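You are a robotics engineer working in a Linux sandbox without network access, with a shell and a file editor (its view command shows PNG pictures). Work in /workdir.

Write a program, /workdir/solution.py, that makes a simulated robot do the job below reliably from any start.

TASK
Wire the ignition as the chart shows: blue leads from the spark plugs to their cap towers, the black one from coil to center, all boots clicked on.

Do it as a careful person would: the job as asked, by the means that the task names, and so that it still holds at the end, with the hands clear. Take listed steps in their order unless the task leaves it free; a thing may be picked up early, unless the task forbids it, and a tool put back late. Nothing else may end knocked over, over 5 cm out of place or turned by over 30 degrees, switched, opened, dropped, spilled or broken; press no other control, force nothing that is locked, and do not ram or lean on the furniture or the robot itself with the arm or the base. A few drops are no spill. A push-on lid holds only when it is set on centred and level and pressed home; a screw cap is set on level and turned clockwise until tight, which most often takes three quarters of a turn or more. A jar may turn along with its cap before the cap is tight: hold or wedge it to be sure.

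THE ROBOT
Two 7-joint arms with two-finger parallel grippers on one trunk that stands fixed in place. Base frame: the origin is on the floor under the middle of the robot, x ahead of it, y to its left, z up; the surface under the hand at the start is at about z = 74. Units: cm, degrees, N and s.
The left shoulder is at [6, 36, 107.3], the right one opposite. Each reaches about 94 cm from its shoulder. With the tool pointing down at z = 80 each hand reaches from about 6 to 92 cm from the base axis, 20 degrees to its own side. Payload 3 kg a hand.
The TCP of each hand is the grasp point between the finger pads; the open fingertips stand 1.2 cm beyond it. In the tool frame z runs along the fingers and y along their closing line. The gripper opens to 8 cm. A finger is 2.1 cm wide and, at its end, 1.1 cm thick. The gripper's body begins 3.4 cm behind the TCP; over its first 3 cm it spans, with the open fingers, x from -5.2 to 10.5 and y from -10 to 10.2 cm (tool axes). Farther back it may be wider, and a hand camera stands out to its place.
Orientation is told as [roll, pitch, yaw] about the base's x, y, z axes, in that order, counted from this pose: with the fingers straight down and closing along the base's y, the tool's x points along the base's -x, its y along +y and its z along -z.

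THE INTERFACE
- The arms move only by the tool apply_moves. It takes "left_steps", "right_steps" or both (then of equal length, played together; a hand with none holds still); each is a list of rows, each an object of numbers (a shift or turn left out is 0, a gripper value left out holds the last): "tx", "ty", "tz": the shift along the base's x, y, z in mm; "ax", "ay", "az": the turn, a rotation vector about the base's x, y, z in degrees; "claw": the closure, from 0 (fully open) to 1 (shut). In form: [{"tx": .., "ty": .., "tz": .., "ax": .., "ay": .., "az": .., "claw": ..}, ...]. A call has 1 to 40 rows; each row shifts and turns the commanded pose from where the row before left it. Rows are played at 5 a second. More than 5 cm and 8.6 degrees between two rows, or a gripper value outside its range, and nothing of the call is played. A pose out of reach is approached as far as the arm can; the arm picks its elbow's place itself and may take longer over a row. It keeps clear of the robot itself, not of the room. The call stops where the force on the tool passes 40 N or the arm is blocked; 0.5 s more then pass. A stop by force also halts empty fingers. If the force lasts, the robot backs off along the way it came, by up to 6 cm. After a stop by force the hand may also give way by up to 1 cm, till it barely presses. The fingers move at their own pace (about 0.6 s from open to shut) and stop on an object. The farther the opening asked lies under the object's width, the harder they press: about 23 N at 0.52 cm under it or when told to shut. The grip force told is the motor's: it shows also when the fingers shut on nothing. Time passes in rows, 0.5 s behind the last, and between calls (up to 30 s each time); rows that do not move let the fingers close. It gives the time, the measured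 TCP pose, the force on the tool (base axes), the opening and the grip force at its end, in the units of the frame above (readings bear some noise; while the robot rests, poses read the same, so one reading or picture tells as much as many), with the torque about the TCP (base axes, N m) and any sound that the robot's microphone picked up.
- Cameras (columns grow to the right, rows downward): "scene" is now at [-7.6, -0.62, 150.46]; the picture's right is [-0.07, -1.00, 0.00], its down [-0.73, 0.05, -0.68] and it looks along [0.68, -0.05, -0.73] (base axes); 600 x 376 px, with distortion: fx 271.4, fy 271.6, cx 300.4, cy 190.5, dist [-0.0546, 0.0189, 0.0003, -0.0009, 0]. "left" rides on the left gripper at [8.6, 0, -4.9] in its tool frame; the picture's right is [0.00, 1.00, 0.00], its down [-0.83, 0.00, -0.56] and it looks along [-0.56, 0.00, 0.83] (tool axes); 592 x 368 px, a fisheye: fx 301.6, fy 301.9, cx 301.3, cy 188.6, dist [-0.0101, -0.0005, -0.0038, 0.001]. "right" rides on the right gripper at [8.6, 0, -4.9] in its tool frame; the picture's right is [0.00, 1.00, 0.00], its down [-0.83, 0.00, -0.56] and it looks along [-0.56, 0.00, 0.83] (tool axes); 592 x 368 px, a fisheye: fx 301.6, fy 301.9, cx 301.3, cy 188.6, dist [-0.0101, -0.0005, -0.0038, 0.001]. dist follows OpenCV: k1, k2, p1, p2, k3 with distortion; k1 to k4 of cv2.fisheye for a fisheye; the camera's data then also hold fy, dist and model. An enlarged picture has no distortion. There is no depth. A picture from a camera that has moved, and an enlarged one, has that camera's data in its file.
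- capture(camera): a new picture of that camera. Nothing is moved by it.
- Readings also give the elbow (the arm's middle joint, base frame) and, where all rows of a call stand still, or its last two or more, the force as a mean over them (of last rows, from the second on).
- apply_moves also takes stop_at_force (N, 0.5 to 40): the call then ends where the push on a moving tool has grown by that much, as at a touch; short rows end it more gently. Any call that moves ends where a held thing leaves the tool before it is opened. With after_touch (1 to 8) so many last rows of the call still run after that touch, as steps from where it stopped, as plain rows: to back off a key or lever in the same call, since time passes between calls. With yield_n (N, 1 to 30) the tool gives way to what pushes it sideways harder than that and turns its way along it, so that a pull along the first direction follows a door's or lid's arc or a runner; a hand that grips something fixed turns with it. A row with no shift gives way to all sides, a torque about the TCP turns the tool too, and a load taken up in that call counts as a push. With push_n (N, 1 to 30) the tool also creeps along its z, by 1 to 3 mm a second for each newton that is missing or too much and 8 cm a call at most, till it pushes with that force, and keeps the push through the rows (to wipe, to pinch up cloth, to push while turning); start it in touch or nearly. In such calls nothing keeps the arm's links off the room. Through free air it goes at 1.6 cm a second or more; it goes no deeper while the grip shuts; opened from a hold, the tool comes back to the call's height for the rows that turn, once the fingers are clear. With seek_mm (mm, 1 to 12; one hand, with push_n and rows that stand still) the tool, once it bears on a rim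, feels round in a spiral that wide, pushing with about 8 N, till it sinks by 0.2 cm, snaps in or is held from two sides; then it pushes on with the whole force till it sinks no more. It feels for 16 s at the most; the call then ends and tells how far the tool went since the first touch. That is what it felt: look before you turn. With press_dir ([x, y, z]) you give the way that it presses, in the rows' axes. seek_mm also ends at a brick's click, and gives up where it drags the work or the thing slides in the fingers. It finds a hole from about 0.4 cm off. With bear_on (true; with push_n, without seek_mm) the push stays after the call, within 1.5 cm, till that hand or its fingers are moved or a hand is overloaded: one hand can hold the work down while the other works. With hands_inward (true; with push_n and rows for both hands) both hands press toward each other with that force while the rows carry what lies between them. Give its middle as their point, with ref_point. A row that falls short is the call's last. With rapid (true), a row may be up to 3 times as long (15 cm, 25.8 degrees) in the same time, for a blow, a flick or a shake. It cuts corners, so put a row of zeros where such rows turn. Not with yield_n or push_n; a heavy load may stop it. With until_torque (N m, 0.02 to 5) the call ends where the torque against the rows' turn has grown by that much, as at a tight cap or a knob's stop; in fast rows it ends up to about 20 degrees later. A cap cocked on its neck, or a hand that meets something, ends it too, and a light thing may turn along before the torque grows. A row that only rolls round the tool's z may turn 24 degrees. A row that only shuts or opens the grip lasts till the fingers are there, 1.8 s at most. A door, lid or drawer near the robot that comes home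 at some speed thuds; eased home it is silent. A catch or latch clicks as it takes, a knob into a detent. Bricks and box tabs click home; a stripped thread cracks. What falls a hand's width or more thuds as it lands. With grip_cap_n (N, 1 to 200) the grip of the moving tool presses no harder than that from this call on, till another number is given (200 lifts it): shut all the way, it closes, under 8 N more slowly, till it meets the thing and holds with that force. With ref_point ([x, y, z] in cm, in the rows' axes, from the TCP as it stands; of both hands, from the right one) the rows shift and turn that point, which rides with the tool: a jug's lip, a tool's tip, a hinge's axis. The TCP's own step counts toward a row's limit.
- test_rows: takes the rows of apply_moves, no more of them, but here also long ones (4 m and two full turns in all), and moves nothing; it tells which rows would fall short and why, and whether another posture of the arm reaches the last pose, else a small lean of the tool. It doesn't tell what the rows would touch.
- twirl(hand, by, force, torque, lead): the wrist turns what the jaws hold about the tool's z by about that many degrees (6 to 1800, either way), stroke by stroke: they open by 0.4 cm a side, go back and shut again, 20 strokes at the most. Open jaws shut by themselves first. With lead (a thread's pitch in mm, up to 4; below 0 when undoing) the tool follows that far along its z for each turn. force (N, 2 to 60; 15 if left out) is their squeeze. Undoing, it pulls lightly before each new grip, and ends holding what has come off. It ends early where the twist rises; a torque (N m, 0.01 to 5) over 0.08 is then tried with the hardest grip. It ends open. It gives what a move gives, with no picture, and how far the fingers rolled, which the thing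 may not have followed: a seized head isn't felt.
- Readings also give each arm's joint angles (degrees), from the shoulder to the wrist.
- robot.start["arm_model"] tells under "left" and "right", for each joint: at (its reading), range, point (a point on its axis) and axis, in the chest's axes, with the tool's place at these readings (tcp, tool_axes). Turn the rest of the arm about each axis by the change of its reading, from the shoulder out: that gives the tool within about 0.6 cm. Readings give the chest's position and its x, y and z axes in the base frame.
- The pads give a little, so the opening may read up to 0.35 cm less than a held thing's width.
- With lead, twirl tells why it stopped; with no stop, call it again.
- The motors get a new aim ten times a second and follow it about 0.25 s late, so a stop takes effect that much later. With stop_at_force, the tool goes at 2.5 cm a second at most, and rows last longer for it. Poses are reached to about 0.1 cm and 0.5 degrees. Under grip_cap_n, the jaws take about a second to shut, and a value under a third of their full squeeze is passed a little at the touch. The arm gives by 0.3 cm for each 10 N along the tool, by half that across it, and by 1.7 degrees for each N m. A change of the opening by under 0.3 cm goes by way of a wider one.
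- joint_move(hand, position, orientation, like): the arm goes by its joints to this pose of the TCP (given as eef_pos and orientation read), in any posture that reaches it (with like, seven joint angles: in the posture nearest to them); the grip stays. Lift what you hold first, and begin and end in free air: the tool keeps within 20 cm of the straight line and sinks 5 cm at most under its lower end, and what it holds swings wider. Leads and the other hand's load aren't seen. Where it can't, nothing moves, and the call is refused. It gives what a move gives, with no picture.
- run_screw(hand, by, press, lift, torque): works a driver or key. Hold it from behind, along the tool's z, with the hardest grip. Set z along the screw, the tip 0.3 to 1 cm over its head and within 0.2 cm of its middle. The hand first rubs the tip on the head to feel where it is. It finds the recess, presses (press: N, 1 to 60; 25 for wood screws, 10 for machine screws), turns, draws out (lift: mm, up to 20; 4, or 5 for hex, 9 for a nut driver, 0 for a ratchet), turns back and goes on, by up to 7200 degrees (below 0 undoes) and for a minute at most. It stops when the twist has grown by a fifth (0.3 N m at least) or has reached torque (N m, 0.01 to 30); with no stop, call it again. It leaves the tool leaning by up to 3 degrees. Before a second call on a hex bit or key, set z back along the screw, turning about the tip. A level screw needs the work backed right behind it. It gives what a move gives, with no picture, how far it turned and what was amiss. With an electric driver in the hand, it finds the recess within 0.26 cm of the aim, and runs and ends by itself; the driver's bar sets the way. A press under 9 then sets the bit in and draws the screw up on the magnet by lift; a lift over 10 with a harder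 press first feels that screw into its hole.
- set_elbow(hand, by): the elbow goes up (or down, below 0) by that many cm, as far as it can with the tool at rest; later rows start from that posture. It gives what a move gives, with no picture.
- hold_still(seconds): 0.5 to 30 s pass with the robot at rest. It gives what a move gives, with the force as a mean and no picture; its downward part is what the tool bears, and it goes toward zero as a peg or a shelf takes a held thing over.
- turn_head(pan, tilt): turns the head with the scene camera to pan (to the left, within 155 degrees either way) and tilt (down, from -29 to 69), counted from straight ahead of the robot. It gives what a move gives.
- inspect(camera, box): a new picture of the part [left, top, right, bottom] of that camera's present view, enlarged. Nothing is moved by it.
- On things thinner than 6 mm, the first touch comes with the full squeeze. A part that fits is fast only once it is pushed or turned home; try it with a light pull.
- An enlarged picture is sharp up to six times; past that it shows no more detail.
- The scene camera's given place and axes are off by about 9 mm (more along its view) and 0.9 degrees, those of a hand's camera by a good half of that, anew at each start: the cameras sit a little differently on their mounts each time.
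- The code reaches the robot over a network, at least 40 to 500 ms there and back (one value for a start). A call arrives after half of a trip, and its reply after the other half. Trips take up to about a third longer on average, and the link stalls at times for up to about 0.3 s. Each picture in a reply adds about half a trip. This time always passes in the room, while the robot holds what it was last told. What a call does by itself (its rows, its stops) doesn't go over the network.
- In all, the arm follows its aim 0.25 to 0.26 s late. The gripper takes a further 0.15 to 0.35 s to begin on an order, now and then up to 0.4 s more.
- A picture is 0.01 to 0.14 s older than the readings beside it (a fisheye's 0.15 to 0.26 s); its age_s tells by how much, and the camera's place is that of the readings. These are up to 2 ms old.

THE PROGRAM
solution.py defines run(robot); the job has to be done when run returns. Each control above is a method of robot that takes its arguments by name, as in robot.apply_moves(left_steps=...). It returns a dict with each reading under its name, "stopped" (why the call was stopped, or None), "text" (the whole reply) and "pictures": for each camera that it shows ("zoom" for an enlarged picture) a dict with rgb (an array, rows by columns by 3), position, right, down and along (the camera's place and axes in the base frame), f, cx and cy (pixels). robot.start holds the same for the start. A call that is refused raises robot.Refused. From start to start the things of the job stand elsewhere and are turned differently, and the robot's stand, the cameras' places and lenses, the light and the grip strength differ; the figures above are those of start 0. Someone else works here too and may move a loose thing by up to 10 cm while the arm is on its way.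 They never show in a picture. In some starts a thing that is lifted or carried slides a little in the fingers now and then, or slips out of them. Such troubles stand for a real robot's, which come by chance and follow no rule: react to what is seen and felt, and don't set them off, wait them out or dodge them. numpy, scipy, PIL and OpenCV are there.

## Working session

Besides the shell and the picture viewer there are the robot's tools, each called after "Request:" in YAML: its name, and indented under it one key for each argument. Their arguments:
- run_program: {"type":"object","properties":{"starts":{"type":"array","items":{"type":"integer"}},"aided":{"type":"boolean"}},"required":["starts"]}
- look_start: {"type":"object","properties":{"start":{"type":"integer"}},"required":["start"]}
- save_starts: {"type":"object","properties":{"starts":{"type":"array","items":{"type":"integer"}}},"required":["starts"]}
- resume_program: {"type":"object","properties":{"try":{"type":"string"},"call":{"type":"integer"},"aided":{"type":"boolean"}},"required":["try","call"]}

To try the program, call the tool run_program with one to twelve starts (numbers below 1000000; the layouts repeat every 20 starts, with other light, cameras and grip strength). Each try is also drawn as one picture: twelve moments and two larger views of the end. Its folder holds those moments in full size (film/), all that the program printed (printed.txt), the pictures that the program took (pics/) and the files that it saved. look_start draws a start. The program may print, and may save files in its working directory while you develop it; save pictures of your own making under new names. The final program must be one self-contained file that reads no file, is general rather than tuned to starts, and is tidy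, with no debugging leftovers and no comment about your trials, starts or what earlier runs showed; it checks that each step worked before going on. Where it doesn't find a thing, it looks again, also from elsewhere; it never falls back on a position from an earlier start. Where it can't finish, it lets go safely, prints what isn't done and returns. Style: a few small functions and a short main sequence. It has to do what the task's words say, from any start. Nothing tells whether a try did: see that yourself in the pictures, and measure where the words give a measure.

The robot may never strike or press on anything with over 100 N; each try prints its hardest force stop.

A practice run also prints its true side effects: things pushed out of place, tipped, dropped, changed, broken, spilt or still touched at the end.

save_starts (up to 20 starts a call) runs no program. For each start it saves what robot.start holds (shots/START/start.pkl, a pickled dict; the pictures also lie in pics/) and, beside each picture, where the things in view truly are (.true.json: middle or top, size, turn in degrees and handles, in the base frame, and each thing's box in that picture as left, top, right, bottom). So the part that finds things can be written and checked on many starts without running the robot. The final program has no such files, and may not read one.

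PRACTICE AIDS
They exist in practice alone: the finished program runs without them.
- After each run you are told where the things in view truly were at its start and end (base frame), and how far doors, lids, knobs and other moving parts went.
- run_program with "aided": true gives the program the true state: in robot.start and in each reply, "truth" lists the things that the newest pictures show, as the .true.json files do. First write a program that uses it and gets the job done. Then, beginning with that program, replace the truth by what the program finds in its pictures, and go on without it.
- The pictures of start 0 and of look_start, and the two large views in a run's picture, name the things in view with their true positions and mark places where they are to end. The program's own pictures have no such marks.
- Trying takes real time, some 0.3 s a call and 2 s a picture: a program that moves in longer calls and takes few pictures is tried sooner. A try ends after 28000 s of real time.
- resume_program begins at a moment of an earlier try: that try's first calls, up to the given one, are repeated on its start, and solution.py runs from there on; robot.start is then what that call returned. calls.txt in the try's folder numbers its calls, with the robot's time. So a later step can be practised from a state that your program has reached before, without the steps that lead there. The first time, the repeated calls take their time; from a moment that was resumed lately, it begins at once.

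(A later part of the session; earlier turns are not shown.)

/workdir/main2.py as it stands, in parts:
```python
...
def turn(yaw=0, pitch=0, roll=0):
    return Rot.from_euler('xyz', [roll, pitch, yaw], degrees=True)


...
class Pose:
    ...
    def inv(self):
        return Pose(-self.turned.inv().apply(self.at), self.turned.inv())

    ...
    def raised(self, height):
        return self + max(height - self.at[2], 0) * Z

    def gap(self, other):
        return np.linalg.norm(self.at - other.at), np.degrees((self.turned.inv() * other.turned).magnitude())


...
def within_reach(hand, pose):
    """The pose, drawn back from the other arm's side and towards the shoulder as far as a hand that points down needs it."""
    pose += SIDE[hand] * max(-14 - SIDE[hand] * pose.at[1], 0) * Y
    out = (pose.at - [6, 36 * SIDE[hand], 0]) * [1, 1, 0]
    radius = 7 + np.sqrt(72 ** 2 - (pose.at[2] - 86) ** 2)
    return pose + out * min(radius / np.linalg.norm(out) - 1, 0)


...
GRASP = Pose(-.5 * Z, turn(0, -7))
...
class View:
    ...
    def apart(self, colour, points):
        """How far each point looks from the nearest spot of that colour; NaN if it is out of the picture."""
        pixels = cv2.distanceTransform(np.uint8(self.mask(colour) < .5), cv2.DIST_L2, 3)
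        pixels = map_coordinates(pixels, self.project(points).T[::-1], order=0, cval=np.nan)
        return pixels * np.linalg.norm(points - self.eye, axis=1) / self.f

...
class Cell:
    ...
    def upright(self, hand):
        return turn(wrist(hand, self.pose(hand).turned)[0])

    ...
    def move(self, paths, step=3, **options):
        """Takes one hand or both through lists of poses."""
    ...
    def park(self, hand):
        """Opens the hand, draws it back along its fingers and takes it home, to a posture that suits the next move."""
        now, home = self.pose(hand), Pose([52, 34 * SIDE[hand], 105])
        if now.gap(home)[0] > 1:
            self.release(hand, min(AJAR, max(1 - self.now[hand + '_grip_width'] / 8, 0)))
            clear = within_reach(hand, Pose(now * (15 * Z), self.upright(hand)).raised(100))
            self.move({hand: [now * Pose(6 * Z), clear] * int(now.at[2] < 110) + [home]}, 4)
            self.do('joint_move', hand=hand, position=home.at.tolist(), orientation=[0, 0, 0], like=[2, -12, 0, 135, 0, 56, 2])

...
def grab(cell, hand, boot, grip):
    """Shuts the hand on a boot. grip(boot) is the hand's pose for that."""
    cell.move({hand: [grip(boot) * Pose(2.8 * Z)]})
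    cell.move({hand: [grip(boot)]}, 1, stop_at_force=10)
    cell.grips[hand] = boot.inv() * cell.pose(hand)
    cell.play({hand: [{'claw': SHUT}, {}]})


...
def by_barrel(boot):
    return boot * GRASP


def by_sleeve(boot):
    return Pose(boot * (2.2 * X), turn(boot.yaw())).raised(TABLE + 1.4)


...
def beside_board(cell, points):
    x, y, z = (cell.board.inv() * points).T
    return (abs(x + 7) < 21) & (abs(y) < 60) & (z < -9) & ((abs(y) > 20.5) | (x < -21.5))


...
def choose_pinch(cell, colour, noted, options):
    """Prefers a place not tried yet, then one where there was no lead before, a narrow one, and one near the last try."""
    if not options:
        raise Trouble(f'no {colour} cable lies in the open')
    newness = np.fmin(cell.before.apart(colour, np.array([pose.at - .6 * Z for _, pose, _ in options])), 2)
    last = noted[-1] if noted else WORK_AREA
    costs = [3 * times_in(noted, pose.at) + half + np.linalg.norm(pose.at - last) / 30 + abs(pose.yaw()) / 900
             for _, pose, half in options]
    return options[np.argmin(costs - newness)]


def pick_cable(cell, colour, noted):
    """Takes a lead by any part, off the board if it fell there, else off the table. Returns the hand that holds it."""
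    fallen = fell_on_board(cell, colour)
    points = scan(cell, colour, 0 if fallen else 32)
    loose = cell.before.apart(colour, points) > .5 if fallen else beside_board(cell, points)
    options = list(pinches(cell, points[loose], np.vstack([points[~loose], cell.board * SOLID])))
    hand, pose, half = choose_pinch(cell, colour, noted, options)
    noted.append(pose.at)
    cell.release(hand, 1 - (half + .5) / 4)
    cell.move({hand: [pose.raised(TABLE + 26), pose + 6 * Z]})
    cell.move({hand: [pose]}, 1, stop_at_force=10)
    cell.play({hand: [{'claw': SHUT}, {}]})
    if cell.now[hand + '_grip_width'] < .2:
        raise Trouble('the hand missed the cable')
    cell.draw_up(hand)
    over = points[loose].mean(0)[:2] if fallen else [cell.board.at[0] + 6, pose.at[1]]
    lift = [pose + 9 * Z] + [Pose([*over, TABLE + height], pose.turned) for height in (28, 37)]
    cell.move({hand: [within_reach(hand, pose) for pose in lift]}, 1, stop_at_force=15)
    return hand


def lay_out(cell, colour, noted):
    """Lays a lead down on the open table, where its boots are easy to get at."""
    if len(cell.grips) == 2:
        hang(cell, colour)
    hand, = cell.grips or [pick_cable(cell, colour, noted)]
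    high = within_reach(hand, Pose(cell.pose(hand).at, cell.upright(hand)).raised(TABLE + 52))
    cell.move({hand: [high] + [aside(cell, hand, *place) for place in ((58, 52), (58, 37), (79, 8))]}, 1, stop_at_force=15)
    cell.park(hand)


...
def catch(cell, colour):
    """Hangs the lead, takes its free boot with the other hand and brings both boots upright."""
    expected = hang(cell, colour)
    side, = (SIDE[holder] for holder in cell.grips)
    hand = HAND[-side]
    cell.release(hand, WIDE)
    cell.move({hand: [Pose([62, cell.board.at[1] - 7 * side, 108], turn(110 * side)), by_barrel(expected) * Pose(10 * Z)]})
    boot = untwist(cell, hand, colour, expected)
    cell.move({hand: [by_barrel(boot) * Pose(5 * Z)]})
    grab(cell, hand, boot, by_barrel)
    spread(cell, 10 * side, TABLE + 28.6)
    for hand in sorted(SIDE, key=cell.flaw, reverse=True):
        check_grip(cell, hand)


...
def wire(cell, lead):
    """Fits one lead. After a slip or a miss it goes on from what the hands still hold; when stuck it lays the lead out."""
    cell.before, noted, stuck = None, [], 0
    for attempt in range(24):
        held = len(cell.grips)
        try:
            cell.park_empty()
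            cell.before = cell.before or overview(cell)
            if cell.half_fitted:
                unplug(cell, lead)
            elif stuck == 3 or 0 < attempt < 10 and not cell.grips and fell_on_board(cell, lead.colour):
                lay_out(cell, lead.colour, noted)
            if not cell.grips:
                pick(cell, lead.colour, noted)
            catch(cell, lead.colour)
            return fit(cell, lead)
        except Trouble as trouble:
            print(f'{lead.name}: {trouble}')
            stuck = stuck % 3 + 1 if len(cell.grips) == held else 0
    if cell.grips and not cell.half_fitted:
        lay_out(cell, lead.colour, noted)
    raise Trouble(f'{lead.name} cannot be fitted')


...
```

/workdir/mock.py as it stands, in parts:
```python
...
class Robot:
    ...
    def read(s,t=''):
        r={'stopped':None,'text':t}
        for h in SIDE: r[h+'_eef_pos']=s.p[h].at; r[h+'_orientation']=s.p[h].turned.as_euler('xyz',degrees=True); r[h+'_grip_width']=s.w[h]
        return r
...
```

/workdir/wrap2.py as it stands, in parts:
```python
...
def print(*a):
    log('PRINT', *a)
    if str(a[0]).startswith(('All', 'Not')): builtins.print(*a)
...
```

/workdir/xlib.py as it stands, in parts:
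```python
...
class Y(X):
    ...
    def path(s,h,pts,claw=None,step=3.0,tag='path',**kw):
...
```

```bash
cd /workdir && cp main2.py main2_before_fix.py && python3 - <<'EOF'
s = open('main2.py').read()
def rep(a, b):
    global s
    assert s.count(a) == 1, (s.count(a), a)
    s = s.replace(a, b)
rep('''            clear = within_reach(hand, Pose(now * (15 * Z), self.upright(hand)).raised(100))
            self.move({hand: [now * Pose(6 * Z), clear] * int(now.at[2] < 110) + [home]}, 4)
''', '''            back = (now * Pose(6 * Z)).raised(now.at[2])
            clear = within_reach(hand, Pose(now * (15 * Z), self.upright(hand)).raised(max(now.at[2], 100)))
            self.move({hand: [back, clear] * int(now.at[2] < 110) + [home]}, 4)
''')
rep('''def by_sleeve(boot):
''', '''def by_hanging_barrel(boot):
    """As by_barrel, but never from so far below that the wrist comes down to the board."""
    dip = np.degrees(np.arcsin(-by_barrel(boot).turned.apply(Z)[2]))
    return by_barrel(boot * Pose(turned=turn(0, max(dip - 20, 0))))


def by_sleeve(boot):
''')
rep('''    cell.move({hand: [by_barrel(boot) * Pose(5 * Z)]})
    grab(cell, hand, boot, by_barrel)
''', '''    cell.move({hand: [by_hanging_barrel(boot) * Pose(5 * Z)]})
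    grab(cell, hand, boot, by_hanging_barrel)
''')
rep('((58, 52), (58, 37), (79, 8))', '((52, 52), (52, 36), (79, 8))')
rep('''    loose = cell.before.apart(colour, points) > .5 if fallen else beside_board(cell, points)
''', '''    new = (cell.before.apart(colour, points) > .5) & (abs(points[:, 1] - cell.board.at[1]) < 20)
    loose = new if fallen else beside_board(cell, points)
''')
rep('costs = [3 * times_in', 'costs = [5 * times_in')
rep('0 < attempt < 10', '0 < attempt < 8')
open('main2.py', 'w').write(s)
EOF
python3 - <<'EOF'
import sys; sys.path.insert(0,'/workdir')
from main2 import *
for side in (1,-1):
  for p in (-80,-94,-110,-125,-140):
    for roll in (0,12):
      b = Pose([60,0,100], turn(90*side, p)*turn(roll=roll))
      d = lambda q: round(float(np.degrees(np.arcsin(-q.turned.apply(Z)[2]))),1)
      g = by_hanging_barrel(b)
      print(side,p,roll,d(by_barrel(b)), d(g), np.round((b.inv()*g).gap(GRASP),2))
EOF
awk '{ if (length($0)>m) m=length($0) } END {print m}' main2.py main.py; cat wrap2.py; cat fault2.py; cat sh.sh
```

```text
1 -80 0 -3.0 -3.0 [0. 0.]
1 -80 12 -2.8 -2.8 [0. 0.]
1 -94 0 11.0 11.0 [0. 0.]
1 -94 12 10.9 10.9 [0. 0.]
1 -110 0 27.0 20.0 [0.06 7.  ]
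1 -110 12 26.5 20.0 [0.06 6.52]
1 -125 0 42.0 20.0 [ 0.19 22.  ]
1 -125 12 41.0 20.2 [ 0.18 21.05]
1 -140 0 57.0 20.0 [ 0.32 37.  ]
1 -140 12 55.3 20.8 [ 0.3  35.29]
-1 -80 0 -3.0 -3.0 [0. 0.]
-1 -80 12 -2.8 -2.8 [0. 0.]
-1 -94 0 11.0 11.0 [0. 0.]
-1 -94 12 10.9 10.9 [0. 0.]
-1 -110 0 27.0 20.0 [0.06 7.  ]
-1 -110 12 26.5 20.0 [0.06 6.52]
-1 -125 0 42.0 20.0 [ 0.19 22.  ]
-1 -125 12 41.0 20.2 [ 0.18 21.05]
-1 -140 0 57.0 20.0 [ 0.32 37.  ]
-1 -140 12 55.3 20.8 [ 0.3  35.29]
128


# ---- dev wrapper ----
import builtins, sys, json, time, traceback
np.set_printoptions(precision=2, suppress=True, linewidth=250)
def log(*a): open('out.txt', 'a').write(' '.join(str(v) for v in a) + '\n')
def print(*a):
    log('PRINT', *a)
    if str(a[0]).startswith(('All', 'Not')): builtins.print(*a)
def callers():
    f, n = sys._getframe(2), []
    while f and f.f_code.co_name not in ('run', 'run0', 'wire'):
        if f.f_code.co_name not in ('do', 'play', 'move', 'carry', 'call', '_do', '_look', '_boot'): n.append(f.f_code.co_name)
        f = f.f_back
    return '<'.join(n)
class Proxy:
    def __init__(s, robot): s.robot, s.start, s.Refused, s.n, s.last = robot, robot.start, robot.Refused, 0, None
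    def __getattr__(s, name):
        def call(**kw):
            s.n += 1
            s.last = r = getattr(s.robot, name)(**kw)
            if 'left_eef_pos' in r and name != 'hold_still':
                extra = [l[:200] for l in r['text'].split('\n') if not l.startswith(('left_', 'right_', 'chest', 'head', 'time', 'left joints', 'right joints', 'stops so far')) and 'as was asked' not in l]
                hs = [h for h in SIDE if h + '_steps' in kw or kw.get('hand') == h]
                log('#%d' % s.n, r['time'], callers(), *[(h[0], r[h + '_eef_pos'], [round(a) for a in r[h + '_orientation']], [round(a) for a in r[h + '_ft_force']], r[h + '_grip_width'], round(r[h + '_grip_force'])) for h in hs], *extra)
            return r
        return call
G = {}
look0, boot0, refine0, adjust0, wire0, run0 = Cell.look, View.boot, View.refine, adjust, wire, run
def _look(s, camera, point, half):
    v = look0(s, camera, point, half); v.truth = s.robot.last.get('truth', []); v.n = s.robot.n; v.cell = s
    json.dump(dict(camera=camera, frame=v.frame.tolist(), mount=list(s.mounts[camera]), point=list(point), who=callers(), truth=v.truth,
                   hand=None if camera == 'scene' else [s.now[camera + '_eef_pos'], s.now[camera + '_orientation'], s.now[camera + '_grip_width']]), open('look_%03d.json' % v.n, 'w'), default=float)
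    return v
def _refine(s, *a):
    r = refine0(s, *a); G['fits'].append(r); return r
def _boot(s, guesses, *a, **k):
    G['fits'] = []; t = time.time(); r = boot0(s, guesses, *a, **k)
    score, b = max(G['fits'], key=lambda m: m[0], default=(0, guesses[0])); g = guesses[len(guesses) // 2]
    d = g.inv() * b; msg = ''
    tr = [t for t in s.truth if 'boot' in t['name'] and np.linalg.norm(t['centre'] - b.at) < 3]
    if tr:
        tr = min(tr, key=lambda t: np.linalg.norm(t['centre'] - b.at)); msg = 'ERR %s true yaw %s tilt %s' % (np.array([.6, 0, -.9]) - b.inv() * np.array(tr['centre']), tr.get('yaw'), tr.get('tilt'))
    log('   FIT', s.n, callers(), s.camera, 'score %.2f' % score, b.at, b.turned.as_euler('xyz', degrees=True).round(), *(('vs guess', d.at, d.turned.as_rotvec(degrees=True).round(1)) if len(guesses) < 40 else ()), msg, '%.1fs' % (time.time() - t))
    im = s.rgb[..., ::-1].copy()
    for c, _ in BOOT: cv2.polylines(im, [cv2.convexHull(np.int32(s.project(b * c) * 16))], True, (0, 255, 0), 1, cv2.LINE_AA, 4)
    cv2.putText(im, '%d %s %.2f' % (s.n, callers().split('<')[0], score), (5, 30), 0, 1, (0, 255, 255), 2)
    cv2.imwrite('fit_%03d.jpg' % s.n, im)
    return r
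def adjust(views, board, mounts, parts, reach):
    b, m = adjust0(views, board, mounts, parts, reach); log('   BOARD', b.at - [69.5, -5, 87.25], '%.2f misfit %.2f' % (b.yaw(), m), *mounts.values()); return b, m
def wire(cell, lead):
    log('LEAD', lead.name, lead.first.seat.at, lead.second.seat.at); G['lead'] = lead.name; return wire0(cell, lead)
pinches0, fell0, lay0, draw0 = pinches, fell_on_board, lay_out, Cell.draw_up
def pinches(cell, wanted, points):
    t = time.time(); ps = list(pinches0(cell, wanted, points)); s = look0(cell, 'scene', cell.board * [-7, 0, -10], 30); im = cv2.resize(s.rgb[..., ::-1], None, fx=2, fy=2)
    n = cell.robot.n; np.savez_compressed('cloud_%03d.npz' % n, points=np.float32(points), wanted=np.float32(wanted), board=np.r_[cell.board.at, cell.board.yaw()])
    cv2.imwrite('ov_%03d.jpg' % n, im)
    for pts, c in ((points, (255, 255, 0)), (wanted, (0, 0, 255))):
        for u, v in np.int32(2 * s.project(pts) + .5): cv2.circle(im, (int(u), int(v)), 0, c)
    for h, p, half in ps: cv2.line(im, *[tuple(np.int32(2 * s.project(p * (k * Y - .7 * Z))).tolist()) for k in (-1, 1)], (0, 255, 0), 1)
    cv2.imwrite('cab_%03d.jpg' % n, im); log('   PINCHES', n, len(points), len(wanted), len(ps), '%.1fs' % (time.time() - t)); return ps
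def fell_on_board(cell, colour):
    points = cell.board * np.mgrid[-20:14:.5, -17:17:.5, -10:-9].reshape(3, -1).T
    k = np.sum((cell.before.apart(colour, points) > .5) & (overview(cell).apart(colour, points) == 0)); log('   FELL', cell.robot.n, k, 'before', cell.before.n); return k > 20
def lay_out(cell, colour, noted):
    G['lay'] = G.get('lay', 0) + 1
    if G['lay'] > 3: raise KeyboardInterrupt
    lay0(cell, colour, noted); G['lay'] = 0; log('   LAID OUT')
def _draw(s, hand):
    draw0(s, hand)
    if 'pick_cable' in callers() or sys._getframe(1).f_code.co_name == 'pick_cable':
        keep = s.now; cv2.imwrite('held_%03d.jpg' % s.robot.n, look0(s, hand, s.pose(hand).at, 9).rgb[..., ::-1])
Cell.draw_up = _draw
Cell.look, View.boot, View.refine = _look, _boot, _refine
def run(robot):
    G['seed'] = int(abs(sum(robot.start['left_eef_pos'])) * 100)
    try: run0(Proxy(robot))
    except KeyboardInterrupt: builtins.print('gave up')
    except Exception: log(traceback.format_exc()); builtins.print('CRASH')

# ---- dev: own practice drops ----
KINDS = ['fit1', 'fit1', 'fit2']
wire1, call0 = wire, Proxy.__getattr__
def wire(cell, lead):
    G.setdefault('rng', np.random.default_rng(G['seed'] + SALT)); G['fault'] = G['rng'].choice(KINDS); G['cell'] = cell
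    G.setdefault('first', int(G['rng'].integers(0, 7))); G['k'] = G.get('k', -1) + 1
    if G['k'] < G['first']: G['fault'] = None
    if cell.now['time'] > LIMIT: raise KeyboardInterrupt
    if G['k'] == 0 and G['first'] < 4:
        cell.before = overview(cell); log('SIDE TEST', G['first'])
        try: lay_out(cell, ['black', 'blue'][G['first'] % 2], [np.array([48, G['rng'].choice([-40, 30]), 76.])])
        except Trouble as t: print('side', t)
    return wire1(cell, lead)
def _getattr(s, name):
    f = call0(s, name)
    if name != 'apply_moves': return f
    def call(**kw):
        who, kind = callers(), G.get('fault'); hs = [h for h in SIDE if h + '_steps' in kw]; n = len(kw[hs[0] + '_steps'])
        hit = n > 5 and kind is not None and {'lift': who == 'hang<catch', 'spread': who == 'spread<catch', 'fit1': who == 'fit' and len(hs) == 2, 'fit2': who == 'fit' and len(hs) == 1}[kind]
        if not hit: return f(**kw)
        G['fault'] = None if kind == 'lift' else 'lift'; k = int(G['rng'].integers(3, min(n - 1, 20))); h = hs[G['rng'].integers(len(hs))]
        log('FAULT', kind, h, k, n)
        kw = {a: [dict(r) for r in v[:k + 2]] if a.endswith('_steps') else v for a, v in kw.items()}; kw[h + '_steps'][k - 2]['claw'] = .45
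        f(**kw); f(**{h + '_steps': [{}, {}, {}]})
        r = f(**{h + '_steps': [{'claw': 1}, {}]}); r['stopped'] = 'practice drop'
        return r
    return call
Proxy.__getattr__ = _getattr
#!/bin/bash
awk -v a=$3 -v b=$4 '/^#/{n=substr($1,2)+0} n>=a && n<=b' runs/$1_start$2/out.txt | grep -v -E "^#[0-9]+ [0-9.]+ (release|park)" | sed -e "s/[(),']//g" | cut -c1-${5:-260}
```

```bash
cd /workdir && ls runs/043_start20 | head -20; ls -d runs/043*; grep -h -E "^(SALT|LIMIT)" runs/043_start20/*.py runs/042_*/*.py 2>/dev/null | sort | uniq -c; for d in runs/043*; do echo $d $(grep -c FAULT $d/out.txt) $(grep -c "LAID OUT" $d/out.txt) $(grep "^#" $d/out.txt | tail -1 | cut -c1-14) $(grep PRINT $d/out.txt | tail -1 | cut -c1-80); done
```

```text
cab_113.jpg
cab_367.jpg
cab_586.jpg
calls.txt
cloud_113.npz
cloud_367.npz
cloud_586.npz
film
film.png
fit_143.jpg
fit_148.jpg
fit_158.jpg
fit_169.jpg
fit_172.jpg
fit_177.jpg
fit_188.jpg
fit_208.jpg
fit_213.jpg
fit_223.jpg
fit_234.jpg
runs/043_start20
runs/043_start21
runs/043_start22
runs/043_start23
runs/043_start24
runs/043_start25
runs/043_start26
runs/043_start27
runs/043_start28
runs/043_start29
      6 LIMIT = 1050
      1 LIMIT = 950
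      1 SALT = 11
      6 SALT = 7
runs/043_start20 4 5 #887 1902.5 pa PRINT Not done: lead 2, lead 1, lead 4, coil lead, the last check
runs/043_start21 4 3 #577 1119.9 re PRINT lead 6: the right hand needs a better grip
runs/043_start22 4 3 #772 1271.5 pa PRINT Not done: lead 4, coil lead, the last check
runs/043_start23 2 1 #740 1332.3 pa PRINT All seven leads are clicked on.
runs/043_start24 2 1 #485 725.1 par PRINT lead 5: no blue cable lies in the open
runs/043_start25 2 0 #530 692.6 par PRINT lead 1: no blue cable lies in the open
runs/043_start26 2 3 #676 1085.8 pa PRINT Not done: lead 5, lead 2, lead 1, lead 4, coil lead, the last check
runs/043_start27 4 3 #764 1363.6 re PRINT lead 5: the left hand needs a better grip
runs/043_start28 2 2 #1031 1545.4 r PRINT lead 4: the right hand lost its boot
runs/043_start29 2 1 #362 487.5 par PRINT lead 3: the hand missed the cable
```

```bash
cd /workdir && (cat main2.py wrap2.py fault2.py; echo "SALT = 11"; echo "LIMIT = 950") > solution.py && python3 -c "import solution; print('ok')"
```

```text
ok
```

Request:
run_program:
  starts: [20,21,22,26,27,29,30,31,32,33]

```text
start 20: the program ran to its end; ended at 956 s after 489 calls; force stops 0; side effects: none; picture: runs/044_start20/film.png
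truly, at the start (base frame, cm): blue spark lead middle [64.0, 16.5, 75.6]; blue lead boot middle [80.4, 16.5, 76.3], turned 180.0 degrees; blue lead boot middle [47.6, 16.5, 76.3], turned 0.0 degrees; blue spark lead middle [64.0, 21.3, 75.6]; blue lead boot middle [80.4, 21.3, 76.3], turned 180.0 degrees; blue lead boot middle [47.6, 21.3, 76.3], turned 0.0 degrees; blue spark lead middle [64.0, 26.1, 75.6]; blue lead boot middle [80.4, 26.1, 76.3], turned 180.0 degrees; blue lead boot middle [47.6, 26.1, 76.3], turned 0.0 degrees; blue spark lead middle [64.0, 30.9, 75.6]; blue lead boot middle [80.4, 30.9, 76.3], turned 180.0 degrees; blue lead boot middle [47.6, 30.9, 76.3], turned 0.0 degrees; blue spark lead middle [64.0, -33.8, 75.6]; blue lead boot middle [80.4, -33.8, 76.3], turned 180.0 degrees; blue lead boot middle [47.6, -33.8, 76.3], turned 0.0 degrees; blue spark lead middle [64.0, -38.6, 75.6]
truly, at the end (base frame, cm): blue spark lead middle [64.0, 16.5, 75.6]; blue lead boot middle [80.4, 16.5, 76.3], turned 180.0 degrees; blue lead boot middle [47.6, 16.5, 76.3], turned 0.0 degrees; blue spark lead middle [63.0, -0.5, 84.1]; blue lead boot middle [69.3, 0.6, 87.1], turned 105.0 degrees; blue lead boot middle [56.0, -11.5, 82.0], turned 35.0 degrees; blue spark lead middle [69.2, -16.7, 85.2]; blue lead boot middle [56.1, -16.4, 81.9], turned 7.0 degrees; blue lead boot middle [73.9, -8.1, 87.1], turned -79.0 degrees; blue spark lead middle [67.7, 3.4, 84.4]; blue lead boot middle [73.8, -1.9, 87.1], turned 98.0 degrees; blue lead boot middle [56.1, -2.5, 82.0], turned 20.0 degrees; blue spark lead middle [64.0, -33.8, 75.6]; blue lead boot middle [80.4, -33.8, 76.3], turned 180.0 degrees; blue lead boot middle [47.6, -33.8, 76.3], turned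 0.0 degrees; blue spark lead middle [64.0, -38.6, 75.6]
gave up

start 21: the program ran to its end; ended at 1119 s after 564 calls; force stops 0; side effects: none; picture: runs/044_start21/film.png
truly, at the start (base frame, cm): blue spark lead middle [64.0, 16.5, 75.6]; blue lead boot middle [80.4, 16.5, 76.3], turned -180.0 degrees; blue lead boot middle [47.6, 16.5, 76.3], turned 0.0 degrees; blue spark lead middle [64.0, 21.3, 75.6]; blue lead boot middle [80.4, 21.3, 76.3], turned -180.0 degrees; blue lead boot middle [47.6, 21.3, 76.3], turned 0.0 degrees; blue spark lead middle [64.0, 26.1, 75.6]; blue lead boot middle [80.4, 26.1, 76.3], turned -180.0 degrees; blue lead boot middle [47.6, 26.1, 76.3], turned 0.0 degrees; blue spark lead middle [64.0, 30.9, 75.6]; blue lead boot middle [80.4, 30.9, 76.3], turned -180.0 degrees; blue lead boot middle [47.6, 30.9, 76.3], turned 0.0 degrees; blue spark lead middle [64.0, -33.8, 75.6]; blue lead boot middle [80.4, -33.8, 76.3], turned -180.0 degrees; blue lead boot middle [47.6, -33.8, 76.3], turned 0.0 degrees; blue spark lead middle [64.0, -38.6, 75.6]
truly, at the end (base frame, cm): blue spark lead middle [64.0, 16.4, 75.5]; blue lead boot middle [80.4, 16.5, 76.3], turned -179.0 degrees; blue lead boot middle [47.6, 16.5, 76.3], turned 0.0 degrees; blue spark lead middle [64.1, 20.4, 75.6]; blue lead boot middle [80.4, 21.1, 76.3], turned -173.0 degrees; blue lead boot middle [47.7, 21.4, 76.3], turned -5.0 degrees; blue spark lead middle [69.1, -16.6, 85.1]; blue lead boot middle [56.1, -16.4, 81.9], turned 8.0 degrees; blue lead boot middle [73.9, -8.1, 87.1], turned -81.0 degrees; blue spark lead middle [65.9, 3.4, 86.0]; blue lead boot middle [73.7, -1.9, 87.2], turned 106.0 degrees; blue lead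 boot middle [56.1, -2.4, 81.9], turned 22.0 degrees; blue spark lead middle [64.0, -33.8, 75.6]; blue lead boot middle [80.4, -33.8, 76.3], turned -180.0 degrees; blue lead boot middle [47.6, -33.8, 76.3], turned 0.0 degrees; blue spark lead middle [64.0, -38.6, 75.6]
gave up

start 22: the program ran to its end; ended at 1002 s after 616 calls; force stops 0; side effects: none; picture: runs/044_start22/film.png
truly, at the start (base frame, cm): blue spark lead middle [64.0, 16.5, 75.6]; blue lead boot middle [80.4, 16.5, 76.3], turned -180.0 degrees; blue lead boot middle [47.6, 16.5, 76.3], turned 0.0 degrees; blue spark lead middle [64.0, 21.3, 75.6]; blue lead boot middle [80.4, 21.3, 76.3], turned -180.0 degrees; blue lead boot middle [47.6, 21.3, 76.3], turned 0.0 degrees; blue spark lead middle [64.0, 26.1, 75.6]; blue lead boot middle [80.4, 26.1, 76.3], turned -180.0 degrees; blue lead boot middle [47.6, 26.1, 76.3], turned 0.0 degrees; blue spark lead middle [64.0, 30.9, 75.6]; blue lead boot middle [80.4, 30.9, 76.3], turned -180.0 degrees; blue lead boot middle [47.6, 30.9, 76.3], turned 0.0 degrees; blue spark lead middle [64.0, -33.8, 75.6]; blue lead boot middle [80.4, -33.8, 76.3], turned -180.0 degrees; blue lead boot middle [47.6, -33.8, 76.3], turned 0.0 degrees; blue spark lead middle [64.0, -38.6, 75.6]
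truly, at the end (base frame, cm): blue spark lead middle [63.5, -8.9, 84.4]; blue lead boot middle [56.0, 1.6, 82.0], turned -26.0 degrees; blue lead boot middle [69.4, -10.6, 87.1], turned -103.0 degrees; blue spark lead middle [63.3, -0.5, 84.0]; blue lead boot middle [69.4, 0.6, 87.2], turned 104.0 degrees; blue lead boot middle [56.0, -11.6, 82.0], turned 33.0 degrees; blue spark lead middle [69.1, -16.7, 85.3]; blue lead boot middle [56.1, -16.4, 81.9], turned 9.0 degrees; blue lead boot middle [73.9, -8.1, 87.1], turned -79.0 degrees; blue spark lead middle [67.1, 3.7, 83.6]; blue lead boot middle [73.8, -1.8, 87.1], turned 101.0 degrees; blue lead boot middle [56.1, -2.5, 81.9], turned 22.0 degrees; blue spark lead middle [64.0, -33.8, 75.6]; blue lead boot middle [80.4, -33.8, 76.3], turned -180.0 degrees; blue lead boot middle [47.6, -33.8, 76.3], turned 0.0 degrees; blue spark lead middle [65.3, 7.7, 84.3]
gave up

start 26: the program ran to its end; ended at 551 s after 436 calls; force stops 0; side effects: none; picture: runs/044_start26/film.png
truly, at the start (base frame, cm): blue spark lead middle [64.0, 16.5, 75.6]; blue lead boot middle [80.4, 16.5, 76.3], turned 180.0 degrees; blue lead boot middle [47.6, 16.5, 76.3], turned 0.0 degrees; blue spark lead middle [64.0, 21.3, 75.6]; blue lead boot middle [80.4, 21.3, 76.3], turned 180.0 degrees; blue lead boot middle [47.6, 21.3, 76.3], turned 0.0 degrees; blue spark lead middle [64.0, 26.1, 75.6]; blue lead boot middle [80.4, 26.1, 76.3], turned 180.0 degrees; blue lead boot middle [47.6, 26.1, 76.3], turned 0.0 degrees; blue spark lead middle [64.0, 30.9, 75.6]; blue lead boot middle [80.4, 30.9, 76.3], turned 180.0 degrees; blue lead boot middle [47.6, 30.9, 76.3], turned 0.0 degrees; blue spark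 lead middle [64.0, -33.8, 75.6]; blue lead boot middle [80.4, -33.8, 76.3], turned 180.0 degrees; blue lead boot middle [47.6, -33.8, 76.3], turned 0.0 degrees; blue spark lead middle [64.0, -38.6, 75.6]
truly, at the end (base frame, cm): blue spark lead middle [64.0, 16.5, 75.6]; blue lead boot middle [80.4, 16.5, 76.3], turned 180.0 degrees; blue lead boot middle [47.6, 16.5, 76.3], turned 0.0 degrees; blue spark lead middle [58.9, -13.3, 82.5]; blue lead boot middle [61.7, -26.7, 75.3], turned 119.0 degrees; blue lead boot middle [57.9, 2.0, 82.2], turned -92.0 degrees; blue spark lead middle [69.2, -16.7, 85.2]; blue lead boot middle [56.1, -16.4, 81.9], turned 8.0 degrees; blue lead boot middle [73.9, -8.1, 87.1], turned -80.0 degrees; blue spark lead middle [66.1, 4.9, 80.9]; blue lead boot middle [77.0, 1.3, 75.7], turned 140.0 degrees; blue lead boot middle [56.0, -2.3, 82.2], turned 41.0 degrees; blue spark lead middle [64.0, -33.8, 75.6]; blue lead boot middle [80.4, -33.8, 76.3], turned 180.0 degrees; blue lead boot middle [47.6, -33.8, 76.3], turned 0.0 degrees; blue spark lead middle [64.0, -38.6, 75.6]
gave up

start 27: the program ran to its end; ended at 421 s after 265 calls; force stops 0; side effects: none; picture: runs/044_start27/film.png
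truly, at the start (base frame, cm): blue spark lead middle [64.0, 16.5, 75.6]; blue lead boot middle [80.4, 16.5, 76.3], turned -180.0 degrees; blue lead boot middle [47.6, 16.5, 76.3], turned 0.0 degrees; blue spark lead middle [64.0, 21.3, 75.6]; blue lead boot middle [80.4, 21.3, 76.3], turned -180.0 degrees; blue lead boot middle [47.6, 21.3, 76.3], turned 0.0 degrees; blue spark lead middle [64.0, 26.1, 75.6]; blue lead boot middle [80.4, 26.1, 76.3], turned -180.0 degrees; blue lead boot middle [47.6, 26.1, 76.3], turned 0.0 degrees; blue spark lead middle [64.0, 30.9, 75.6]; blue lead boot middle [80.4, 30.9, 76.3], turned -180.0 degrees; blue lead boot middle [47.6, 30.9, 76.3], turned 0.0 degrees; blue spark lead middle [64.0, -33.8, 75.6]; blue lead boot middle [80.4, -33.8, 76.3], turned -180.0 degrees; blue lead boot middle [47.6, -33.8, 76.3], turned 0.0 degrees; blue spark lead middle [64.0, -38.6, 75.6]
truly, at the end (base frame, cm): blue spark lead middle [64.0, 16.5, 75.6]; blue lead boot middle [80.4, 16.5, 76.3], turned -180.0 degrees; blue lead boot middle [47.6, 16.5, 76.3], turned 0.0 degrees; blue spark lead middle [64.0, 21.3, 75.6]; blue lead boot middle [80.4, 21.3, 76.3], turned -180.0 degrees; blue lead boot middle [47.6, 21.3, 76.3], turned 0.0 degrees; blue spark lead middle [68.3, -8.6, 83.3]; blue lead boot middle [56.0, -2.5, 82.0], turned 22.0 degrees; blue spark lead middle [64.1, 30.9, 75.6]; blue lead boot middle [80.5, 30.9, 76.3], turned 179.0 degrees; blue lead boot middle [47.7, 30.9, 76.3], turned 0.0 degrees; blue spark lead middle [64.0, -33.8, 75.6]; blue lead boot middle [80.4, -33.8, 76.3], turned -180.0 degrees; blue lead boot middle [47.6, -33.8, 76.3], turned 0.0 degrees; blue spark lead middle [64.0, -38.6, 75.6];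 blue lead boot middle [80.4, -38.6, 76.3], turned -180.0 degrees
Not done: lead 3, lead 6, lead 5, lead 2, lead 1, lead 4, coil lead, the last check

start 29: the program ran to its end; ended at 825 s after 580 calls; force stops 0; side effects: none; picture: runs/044_start29/film.png
truly, at the start (base frame, cm): blue spark lead middle [64.0, 16.5, 75.6]; blue lead boot middle [80.4, 16.5, 76.3], turned 180.0 degrees; blue lead boot middle [47.6, 16.5, 76.3], turned 0.0 degrees; blue spark lead middle [64.0, 21.3, 75.6]; blue lead boot middle [80.4, 21.3, 76.3], turned 180.0 degrees; blue lead boot middle [47.6, 21.3, 76.3], turned 0.0 degrees; blue spark lead middle [64.0, 26.1, 75.6]; blue lead boot middle [80.4, 26.1, 76.3], turned 180.0 degrees; blue lead boot middle [47.6, 26.1, 76.3], turned 0.0 degrees; blue spark lead middle [64.0, 30.9, 75.6]; blue lead boot middle [80.4, 30.9, 76.3], turned 180.0 degrees; blue lead boot middle [47.6, 30.9, 76.3], turned 0.0 degrees; blue spark lead middle [64.0, -33.8, 75.6]; blue lead boot middle [80.4, -33.8, 76.3], turned 180.0 degrees; blue lead boot middle [47.6, -33.8, 76.3], turned 0.0 degrees; blue spark lead middle [64.0, -38.6, 75.6]
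truly, at the end (base frame, cm): blue spark lead middle [64.0, 16.5, 75.6]; blue lead boot middle [80.4, 16.5, 76.3], turned 180.0 degrees; blue lead boot middle [47.6, 16.5, 76.3], turned 0.0 degrees; blue spark lead middle [64.0, 21.3, 75.6]; blue lead boot middle [80.4, 21.3, 76.3], turned 180.0 degrees; blue lead boot middle [47.6, 21.3, 76.3], turned 0.0 degrees; blue spark lead middle [76.3, -16.0, 75.1]; blue lead boot middle [75.7, -26.5, 75.4], turned 109.0 degrees; blue lead boot middle [81.7, -21.6, 74.9], turned 97.0 degrees; blue spark lead middle [66.9, 3.6, 84.2]; blue lead boot middle [56.1, -2.5, 82.0], turned 18.0 degrees; blue lead boot middle [73.7, -1.9, 87.1], turned 104.0 degrees; blue spark lead middle [64.0, -33.8, 75.6]; blue lead boot middle [80.4, -33.8, 76.3], turned 180.0 degrees; blue lead boot middle [47.6, -33.8, 76.3], turned 0.0 degrees; blue spark lead middle [64.0, -38.6, 75.6]
gave up

start 30: the program ran to its end; ended at 369 s after 265 calls; force stops 0; side effects: none; picture: runs/044_start30/film.png
truly, at the start (base frame, cm): blue spark lead middle [64.0, 16.5, 75.6]; blue lead boot middle [80.4, 16.5, 76.3], turned 180.0 degrees; blue lead boot middle [47.6, 16.5, 76.3], turned 0.0 degrees; blue spark lead middle [64.0, 21.3, 75.6]; blue lead boot middle [80.4, 21.3, 76.3], turned 180.0 degrees; blue lead boot middle [47.6, 21.3, 76.3], turned 0.0 degrees; blue spark lead middle [64.0, 26.1, 75.6]; blue lead boot middle [80.4, 26.1, 76.3], turned 180.0 degrees; blue lead boot middle [47.6, 26.1, 76.3], turned 0.0 degrees; blue spark lead middle [64.0, 30.9, 75.6]; blue lead boot middle [80.4, 30.9, 76.3], turned 180.0 degrees; blue lead boot middle [47.6, 30.9, 76.3], turned 0.0 degrees; blue spark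 lead middle [64.0, -33.8, 75.6]; blue lead boot middle [80.4, -33.8, 76.3], turned 180.0 degrees; blue lead boot middle [47.6, -33.8, 76.3], turned 0.0 degrees; blue spark lead middle [64.0, -38.6, 75.6]
truly, at the end (base frame, cm): blue spark lead middle [64.0, 16.5, 75.6]; blue lead boot middle [80.4, 16.5, 76.3], turned 180.0 degrees; blue lead boot middle [47.6, 16.5, 76.3], turned 0.0 degrees; blue spark lead middle [64.0, 21.3, 75.6]; blue lead boot middle [80.4, 21.3, 76.3], turned 180.0 degrees; blue lead boot middle [47.6, 21.3, 76.3], turned 0.0 degrees; blue spark lead middle [64.0, 26.1, 75.6]; blue lead boot middle [80.4, 26.1, 76.3], turned -179.0 degrees; blue lead boot middle [47.6, 26.1, 76.3], turned 0.0 degrees; blue spark lead middle [66.3, -9.8, 83.0]; blue lead boot middle [56.0, -2.5, 82.0], turned 19.0 degrees; blue spark lead middle [64.0, -33.8, 75.6]; blue lead boot middle [80.4, -33.8, 76.3], turned 180.0 degrees; blue lead boot middle [47.6, -33.8, 76.3], turned 0.0 degrees; blue spark lead middle [64.0, -38.6, 75.6]; blue lead boot middle [80.4, -38.6, 76.3], turned 180.0 degrees
Not done: lead 3, lead 6, lead 5, lead 2, lead 1, lead 4, coil lead, the last check

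start 31: the program ran to its end; ended at 464 s after 370 calls; force stops 0; side effects: none; picture: runs/044_start31/film.png
truly, at the start (base frame, cm): blue spark lead middle [64.0, 16.5, 75.6]; blue lead boot middle [80.4, 16.5, 76.3], turned 180.0 degrees; blue lead boot middle [47.6, 16.5, 76.3], turned 0.0 degrees; blue spark lead middle [64.0, 21.3, 75.6]; blue lead boot middle [80.4, 21.3, 76.3], turned 180.0 degrees; blue lead boot middle [47.6, 21.3, 76.3], turned 0.0 degrees; blue spark lead middle [64.0, 26.1, 75.6]; blue lead boot middle [80.4, 26.1, 76.3], turned 180.0 degrees; blue lead boot middle [47.6, 26.1, 76.3], turned 0.0 degrees; blue spark lead middle [64.0, 30.9, 75.6]; blue lead boot middle [80.4, 30.9, 76.3], turned 180.0 degrees; blue lead boot middle [47.6, 30.9, 76.3], turned 0.0 degrees; blue spark lead middle [64.0, -33.8, 75.6]; blue lead boot middle [80.4, -33.8, 76.3], turned 180.0 degrees; blue lead boot middle [47.6, -33.8, 76.3], turned 0.0 degrees; blue spark lead middle [64.0, -38.6, 75.6]
truly, at the end (base frame, cm): blue spark lead middle [64.0, 16.5, 75.6]; blue lead boot middle [80.4, 16.5, 76.3], turned 180.0 degrees; blue lead boot middle [47.6, 16.5, 76.3], turned 0.0 degrees; blue spark lead middle [64.0, 21.3, 75.6]; blue lead boot middle [80.4, 21.3, 76.3], turned 180.0 degrees; blue lead boot middle [47.6, 21.3, 76.3], turned 0.0 degrees; blue spark lead middle [75.1, -10.8, 81.9]; blue lead boot middle [64.1, -17.0, 77.1], turned 22.0 degrees; blue lead boot middle [83.0, -12.5, 75.4], turned 102.0 degrees; blue spark lead middle [66.8, 3.7, 84.3]; blue lead boot middle [73.7, -1.9, 87.1], turned 104.0 degrees; blue lead boot middle [56.1, -2.5, 82.0], turned 17.0 degrees; blue spark lead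 middle [63.9, -33.9, 75.6]; blue lead boot middle [80.4, -33.8, 76.3], turned -180.0 degrees; blue lead boot middle [47.5, -33.8, 76.3], turned 0.0 degrees; blue spark lead middle [64.0, -38.6, 75.6]
gave up

start 32: the program ran to its end; ended at 1278 s after 823 calls; force stops 0; side effects: none; picture: runs/044_start32/film.png
truly, at the start (base frame, cm): blue spark lead middle [64.0, 16.5, 75.6]; blue lead boot middle [80.4, 16.5, 76.3], turned -180.0 degrees; blue lead boot middle [47.6, 16.5, 76.3], turned 0.0 degrees; blue spark lead middle [64.0, 21.3, 75.6]; blue lead boot middle [80.4, 21.3, 76.3], turned -180.0 degrees; blue lead boot middle [47.6, 21.3, 76.3], turned 0.0 degrees; blue spark lead middle [64.0, 26.1, 75.6]; blue lead boot middle [80.4, 26.1, 76.3], turned -180.0 degrees; blue lead boot middle [47.6, 26.1, 76.3], turned 0.0 degrees; blue spark lead middle [64.0, 30.9, 75.6]; blue lead boot middle [80.4, 30.9, 76.3], turned -180.0 degrees; blue lead boot middle [47.6, 30.9, 76.3], turned 0.0 degrees; blue spark lead middle [64.0, -33.8, 75.6]; blue lead boot middle [80.4, -33.8, 76.3], turned -180.0 degrees; blue lead boot middle [47.6, -33.8, 76.3], turned 0.0 degrees; blue spark lead middle [64.0, -38.6, 75.6]
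truly, at the end (base frame, cm): blue spark lead middle [63.9, -8.7, 85.1]; blue lead boot middle [56.1, 1.6, 81.9], turned -24.0 degrees; blue lead boot middle [69.3, -10.6, 87.1], turned -106.0 degrees; blue spark lead middle [63.8, -0.4, 83.7]; blue lead boot middle [69.4, 0.6, 87.1], turned 104.0 degrees; blue lead boot middle [56.1, -11.5, 81.9], turned 32.0 degrees; blue spark lead middle [69.0, -16.8, 85.2]; blue lead boot middle [56.1, -16.4, 81.9], turned 9.0 degrees; blue lead boot middle [73.9, -8.1, 87.1], turned -80.0 degrees; blue spark lead middle [67.5, 3.8, 83.5]; blue lead boot middle [73.8, -1.9, 87.1], turned 95.0 degrees; blue lead boot middle [56.1, -2.4, 81.9], turned 25.0 degrees; blue spark lead middle [60.9, -11.8, 85.0]; blue lead boot middle [56.1, -7.5, 81.9], turned -18.0 degrees; blue lead boot middle [65.0, -8.1, 87.1], turned -107.0 degrees; blue spark lead middle [65.0, 8.1, 85.9]
All seven leads are clicked on.

start 33: the program ran to its end; ended at 2556 s after 1432 calls; force stops 0; side effects: spark lead is still touched; picture: runs/044_start33/film.png
truly, at the start (base frame, cm): blue spark lead middle [64.0, 16.5, 75.6]; blue lead boot middle [80.4, 16.5, 76.3], turned -180.0 degrees; blue lead boot middle [47.6, 16.5, 76.3], turned 0.0 degrees; blue spark lead middle [64.0, 21.3, 75.6]; blue lead boot middle [80.4, 21.3, 76.3], turned -180.0 degrees; blue lead boot middle [47.6, 21.3, 76.3], turned 0.0 degrees; blue spark lead middle [64.0, 26.1, 75.6]; blue lead boot middle [80.4, 26.1, 76.3], turned -180.0 degrees; blue lead boot middle [47.6, 26.1, 76.3], turned 0.0 degrees; blue spark lead middle [64.0, 30.9, 75.6]; blue lead boot middle [80.4, 30.9, 76.3], turned -180.0 degrees; blue lead boot middle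 [47.6, 30.9, 76.3], turned 0.0 degrees; blue spark lead middle [64.0, -33.8, 75.6]; blue lead boot middle [80.4, -33.8, 76.3], turned -180.0 degrees; blue lead boot middle [47.6, -33.8, 76.3], turned 0.0 degrees; blue spark lead middle [64.0, -38.6, 75.6]
truly, at the end (base frame, cm): blue spark lead middle [62.5, -0.9, 84.8]; blue lead boot middle [56.0, -11.6, 82.0], turned 33.0 degrees; blue lead boot middle [69.4, 0.5, 87.2], turned 105.0 degrees; blue spark lead middle [69.2, -16.8, 85.0]; blue lead boot middle [56.1, -16.4, 81.9], turned 8.0 degrees; blue lead boot middle [74.0, -8.1, 87.1], turned -79.0 degrees; blue spark lead middle [72.5, -25.2, 76.0]; blue lead boot middle [63.7, -23.5, 76.3], turned 5.0 degrees; blue lead boot middle [64.2, -26.7, 75.8], turned -10.0 degrees; blue spark lead middle [67.0, 1.3, 85.3]; blue lead boot middle [73.8, -1.9, 87.1], turned 97.0 degrees; blue lead boot middle [56.0, -2.5, 82.1], turned 21.0 degrees; blue spark lead middle [64.0, -33.8, 75.6]; blue lead boot middle [80.4, -33.8, 76.3], turned -180.0 degrees; blue lead boot middle [47.6, -33.8, 76.3], turned 0.0 degrees; blue spark lead middle [64.0, -38.6, 75.6]
gave up
```

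```bash
cd /workdir; cp main2.py solution.py; for d in runs/044*; do echo "== $d" $(grep "^#" $d/out.txt | tail -1 | cut -c1-14); grep -E "^(PRINT|FAULT|LEAD|SIDE|   LAID)" $d/out.txt | cut -c1-110 | sed -e 's/^LEAD \(lead .\|coil lead\).*/LEAD \1/' | uniq -c | awk '{$1=($1>1?$1"x":""); printf "%s |", $0} END {print ""}' | cut -c1-2200; done
```

```text
== runs/044_start20 #489 956.1 rel
 SIDE TEST 2 | LAID OUT | LEAD lead 3 | LEAD lead 6 | LEAD lead 5 | FAULT fit1 left 15 19 | PRINT lead 5: the left hand lost its boot | FAULT lift right 15 19 | PRINT lead 5: the right hand lost its boot | LAID OUT | PRINT lead 5: the right hand needs a better grip |
== runs/044_start21 #564 1118.7 re
 SIDE TEST 0 | LAID OUT | LEAD lead 3 | FAULT fit1 right 4 19 | PRINT lead 3: the right hand lost its boot | FAULT lift left 19 22 | PRINT lead 3: the left hand lost its boot | LAID OUT | PRINT lead 3: the left hand needs a better grip | LEAD lead 6 | FAULT fit1 left 3 14 | PRINT lead 6: the left hand lost its boot | FAULT lift right 15 25 | PRINT lead 6: the right hand lost its boot | LAID OUT | PRINT lead 6: the left hand needs a better grip |
== runs/044_start22 #616 1002.2 re
 LEAD lead 3 | LEAD lead 6 | LEAD lead 5 | LEAD lead 2 | LEAD lead 1 | FAULT fit1 left 15 19 | PRINT lead 1: the left hand lost its boot | FAULT lift right 3 25 | PRINT lead 1: the right hand lost its boot | LAID OUT |3x PRINT lead 1: a hand fell short of its aim | PRINT lead 1: the right hand needs a better grip | PRINT lead 1: the left hand needs a better grip |
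== runs/044_start26 #433 549.9 par
 SIDE TEST 2 | PRINT side stopped in row 3 (right hand): the force on the tool changed by as much as was asked; the commanded | LEAD lead 3 | LEAD lead 6 | LEAD lead 5 | FAULT fit1 left 4 19 | PRINT lead 5: the left hand lost its boot | FAULT lift right 16 24 | PRINT lead 5: the right hand lost its boot | PRINT lead 5: stopped in row 3 (left hand): the force on the tool changed by as much as was asked; the command | PRINT lead 5: stopped in row 2 (left hand): the force on the tool changed by as much as was asked; the command |
== runs/044_start27 #265 421.2 par
 SIDE TEST 1 | LAID OUT | LEAD lead 3 | PRINT lead 3: the left hand needs a better grip |23x PRINT lead 3: a hand fell short of its aim | PRINT Stopped: lead 3 cannot be fitted | PRINT Not done: lead 3, lead 6, lead 5, lead 2, lead 1, lead 4, coil lead, the last check |
== runs/044_start29 #574 822.6 par
 SIDE TEST 0 | LAID OUT | LEAD lead 3 | FAULT fit1 right 6 19 | PRINT lead 3: the right hand lost its boot | FAULT lift left 11 21 | PRINT lead 3: the left hand lost its boot | LAID OUT | PRINT lead 3: the left hand needs a better grip | LEAD lead 6 | FAULT fit2 left 3 20 | PRINT lead 6: the left hand lost its boot | FAULT lift right 18 28 | PRINT lead 6: the right hand lost its boot |3x PRINT lead 6: no blue cable lies in the open |
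== runs/044_start30 #265 368.6 par
 SIDE TEST 3 | LAID OUT | LEAD lead 3 | PRINT lead 3: the left hand needs a better grip |23x PRINT lead 3: a hand fell short of its aim | PRINT Stopped: lead 3 cannot be fitted | PRINT Not done: lead 3, lead 6, lead 5, lead 2, lead 1, lead 4, coil lead, the last check |
== runs/044_start31 #364 459.9 par
 SIDE TEST 1 | PRINT side stopped in row 7 (right hand): the force on the tool changed by as much as was asked; the commanded | LEAD lead 3 | LEAD lead 6 | FAULT fit2 left 6 20 | PRINT lead 6: the left hand lost its boot | FAULT lift right 18 28 | PRINT lead 6: the right hand lost its boot |2x PRINT lead 6: no blue cable lies in the open |
== runs/044_start32 #820 1276.4 pa
 LEAD lead 3 | LEAD lead 6 | LEAD lead 5 | LEAD lead 2 | LEAD lead 1 | LEAD lead 4 | FAULT fit1 right 8 18 | PRINT lead 4: the right hand lost its boot | FAULT lift left 5 24 | PRINT lead 4: the left hand lost its boot | LAID OUT | PRINT lead 4: the left hand needs a better grip | LEAD coil lead | FAULT fit1 left 4 6 | PRINT coil lead: the left hand lost its boot | FAULT lift right 13 20 | PRINT coil lead: the right hand lost its boot | PRINT coil lead: the right hand needs a better grip | PRINT All seven leads are clicked on. |
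== runs/044_start33 #1432 2555.9 r
 SIDE TEST 1 | LAID OUT | LEAD lead 3 | PRINT lead 3: the left hand needs a better grip | LEAD lead 6 | FAULT fit2 left 12 20 | PRINT lead 6: the left hand lost its boot | FAULT lift right 17 27 | PRINT lead 6: the right hand lost its boot | PRINT lead 6: no blue cable lies in the open | LAID OUT | PRINT lead 6: the left hand needs a better grip | LEAD lead 5 | FAULT fit1 left 4 19 | PRINT lead 5: the left hand lost its boot | FAULT lift right 4 24 | PRINT lead 5: the right hand lost its boot | LAID OUT | PRINT lead 5: the left hand needs a better grip | PRINT lead 5: the right hand needs a better grip |2x PRINT lead 5: a hand fell short of its aim | LAID OUT | PRINT lead 5: the left hand needs a better grip |2x PRINT lead 5: a hand fell short of its aim | LAID OUT | PRINT lead 5: the left hand needs a better grip |2x PRINT lead 5: a hand fell short of its aim | LAID OUT | PRINT lead 5: the left hand needs a better grip |2x PRINT lead 5: a hand fell short of its aim | LAID OUT | PRINT lead 5: the left hand needs a better grip |2x PRINT lead 5: a hand fell short of its aim | LAID OUT | PRINT lead 5: the left hand needs a better grip |
```

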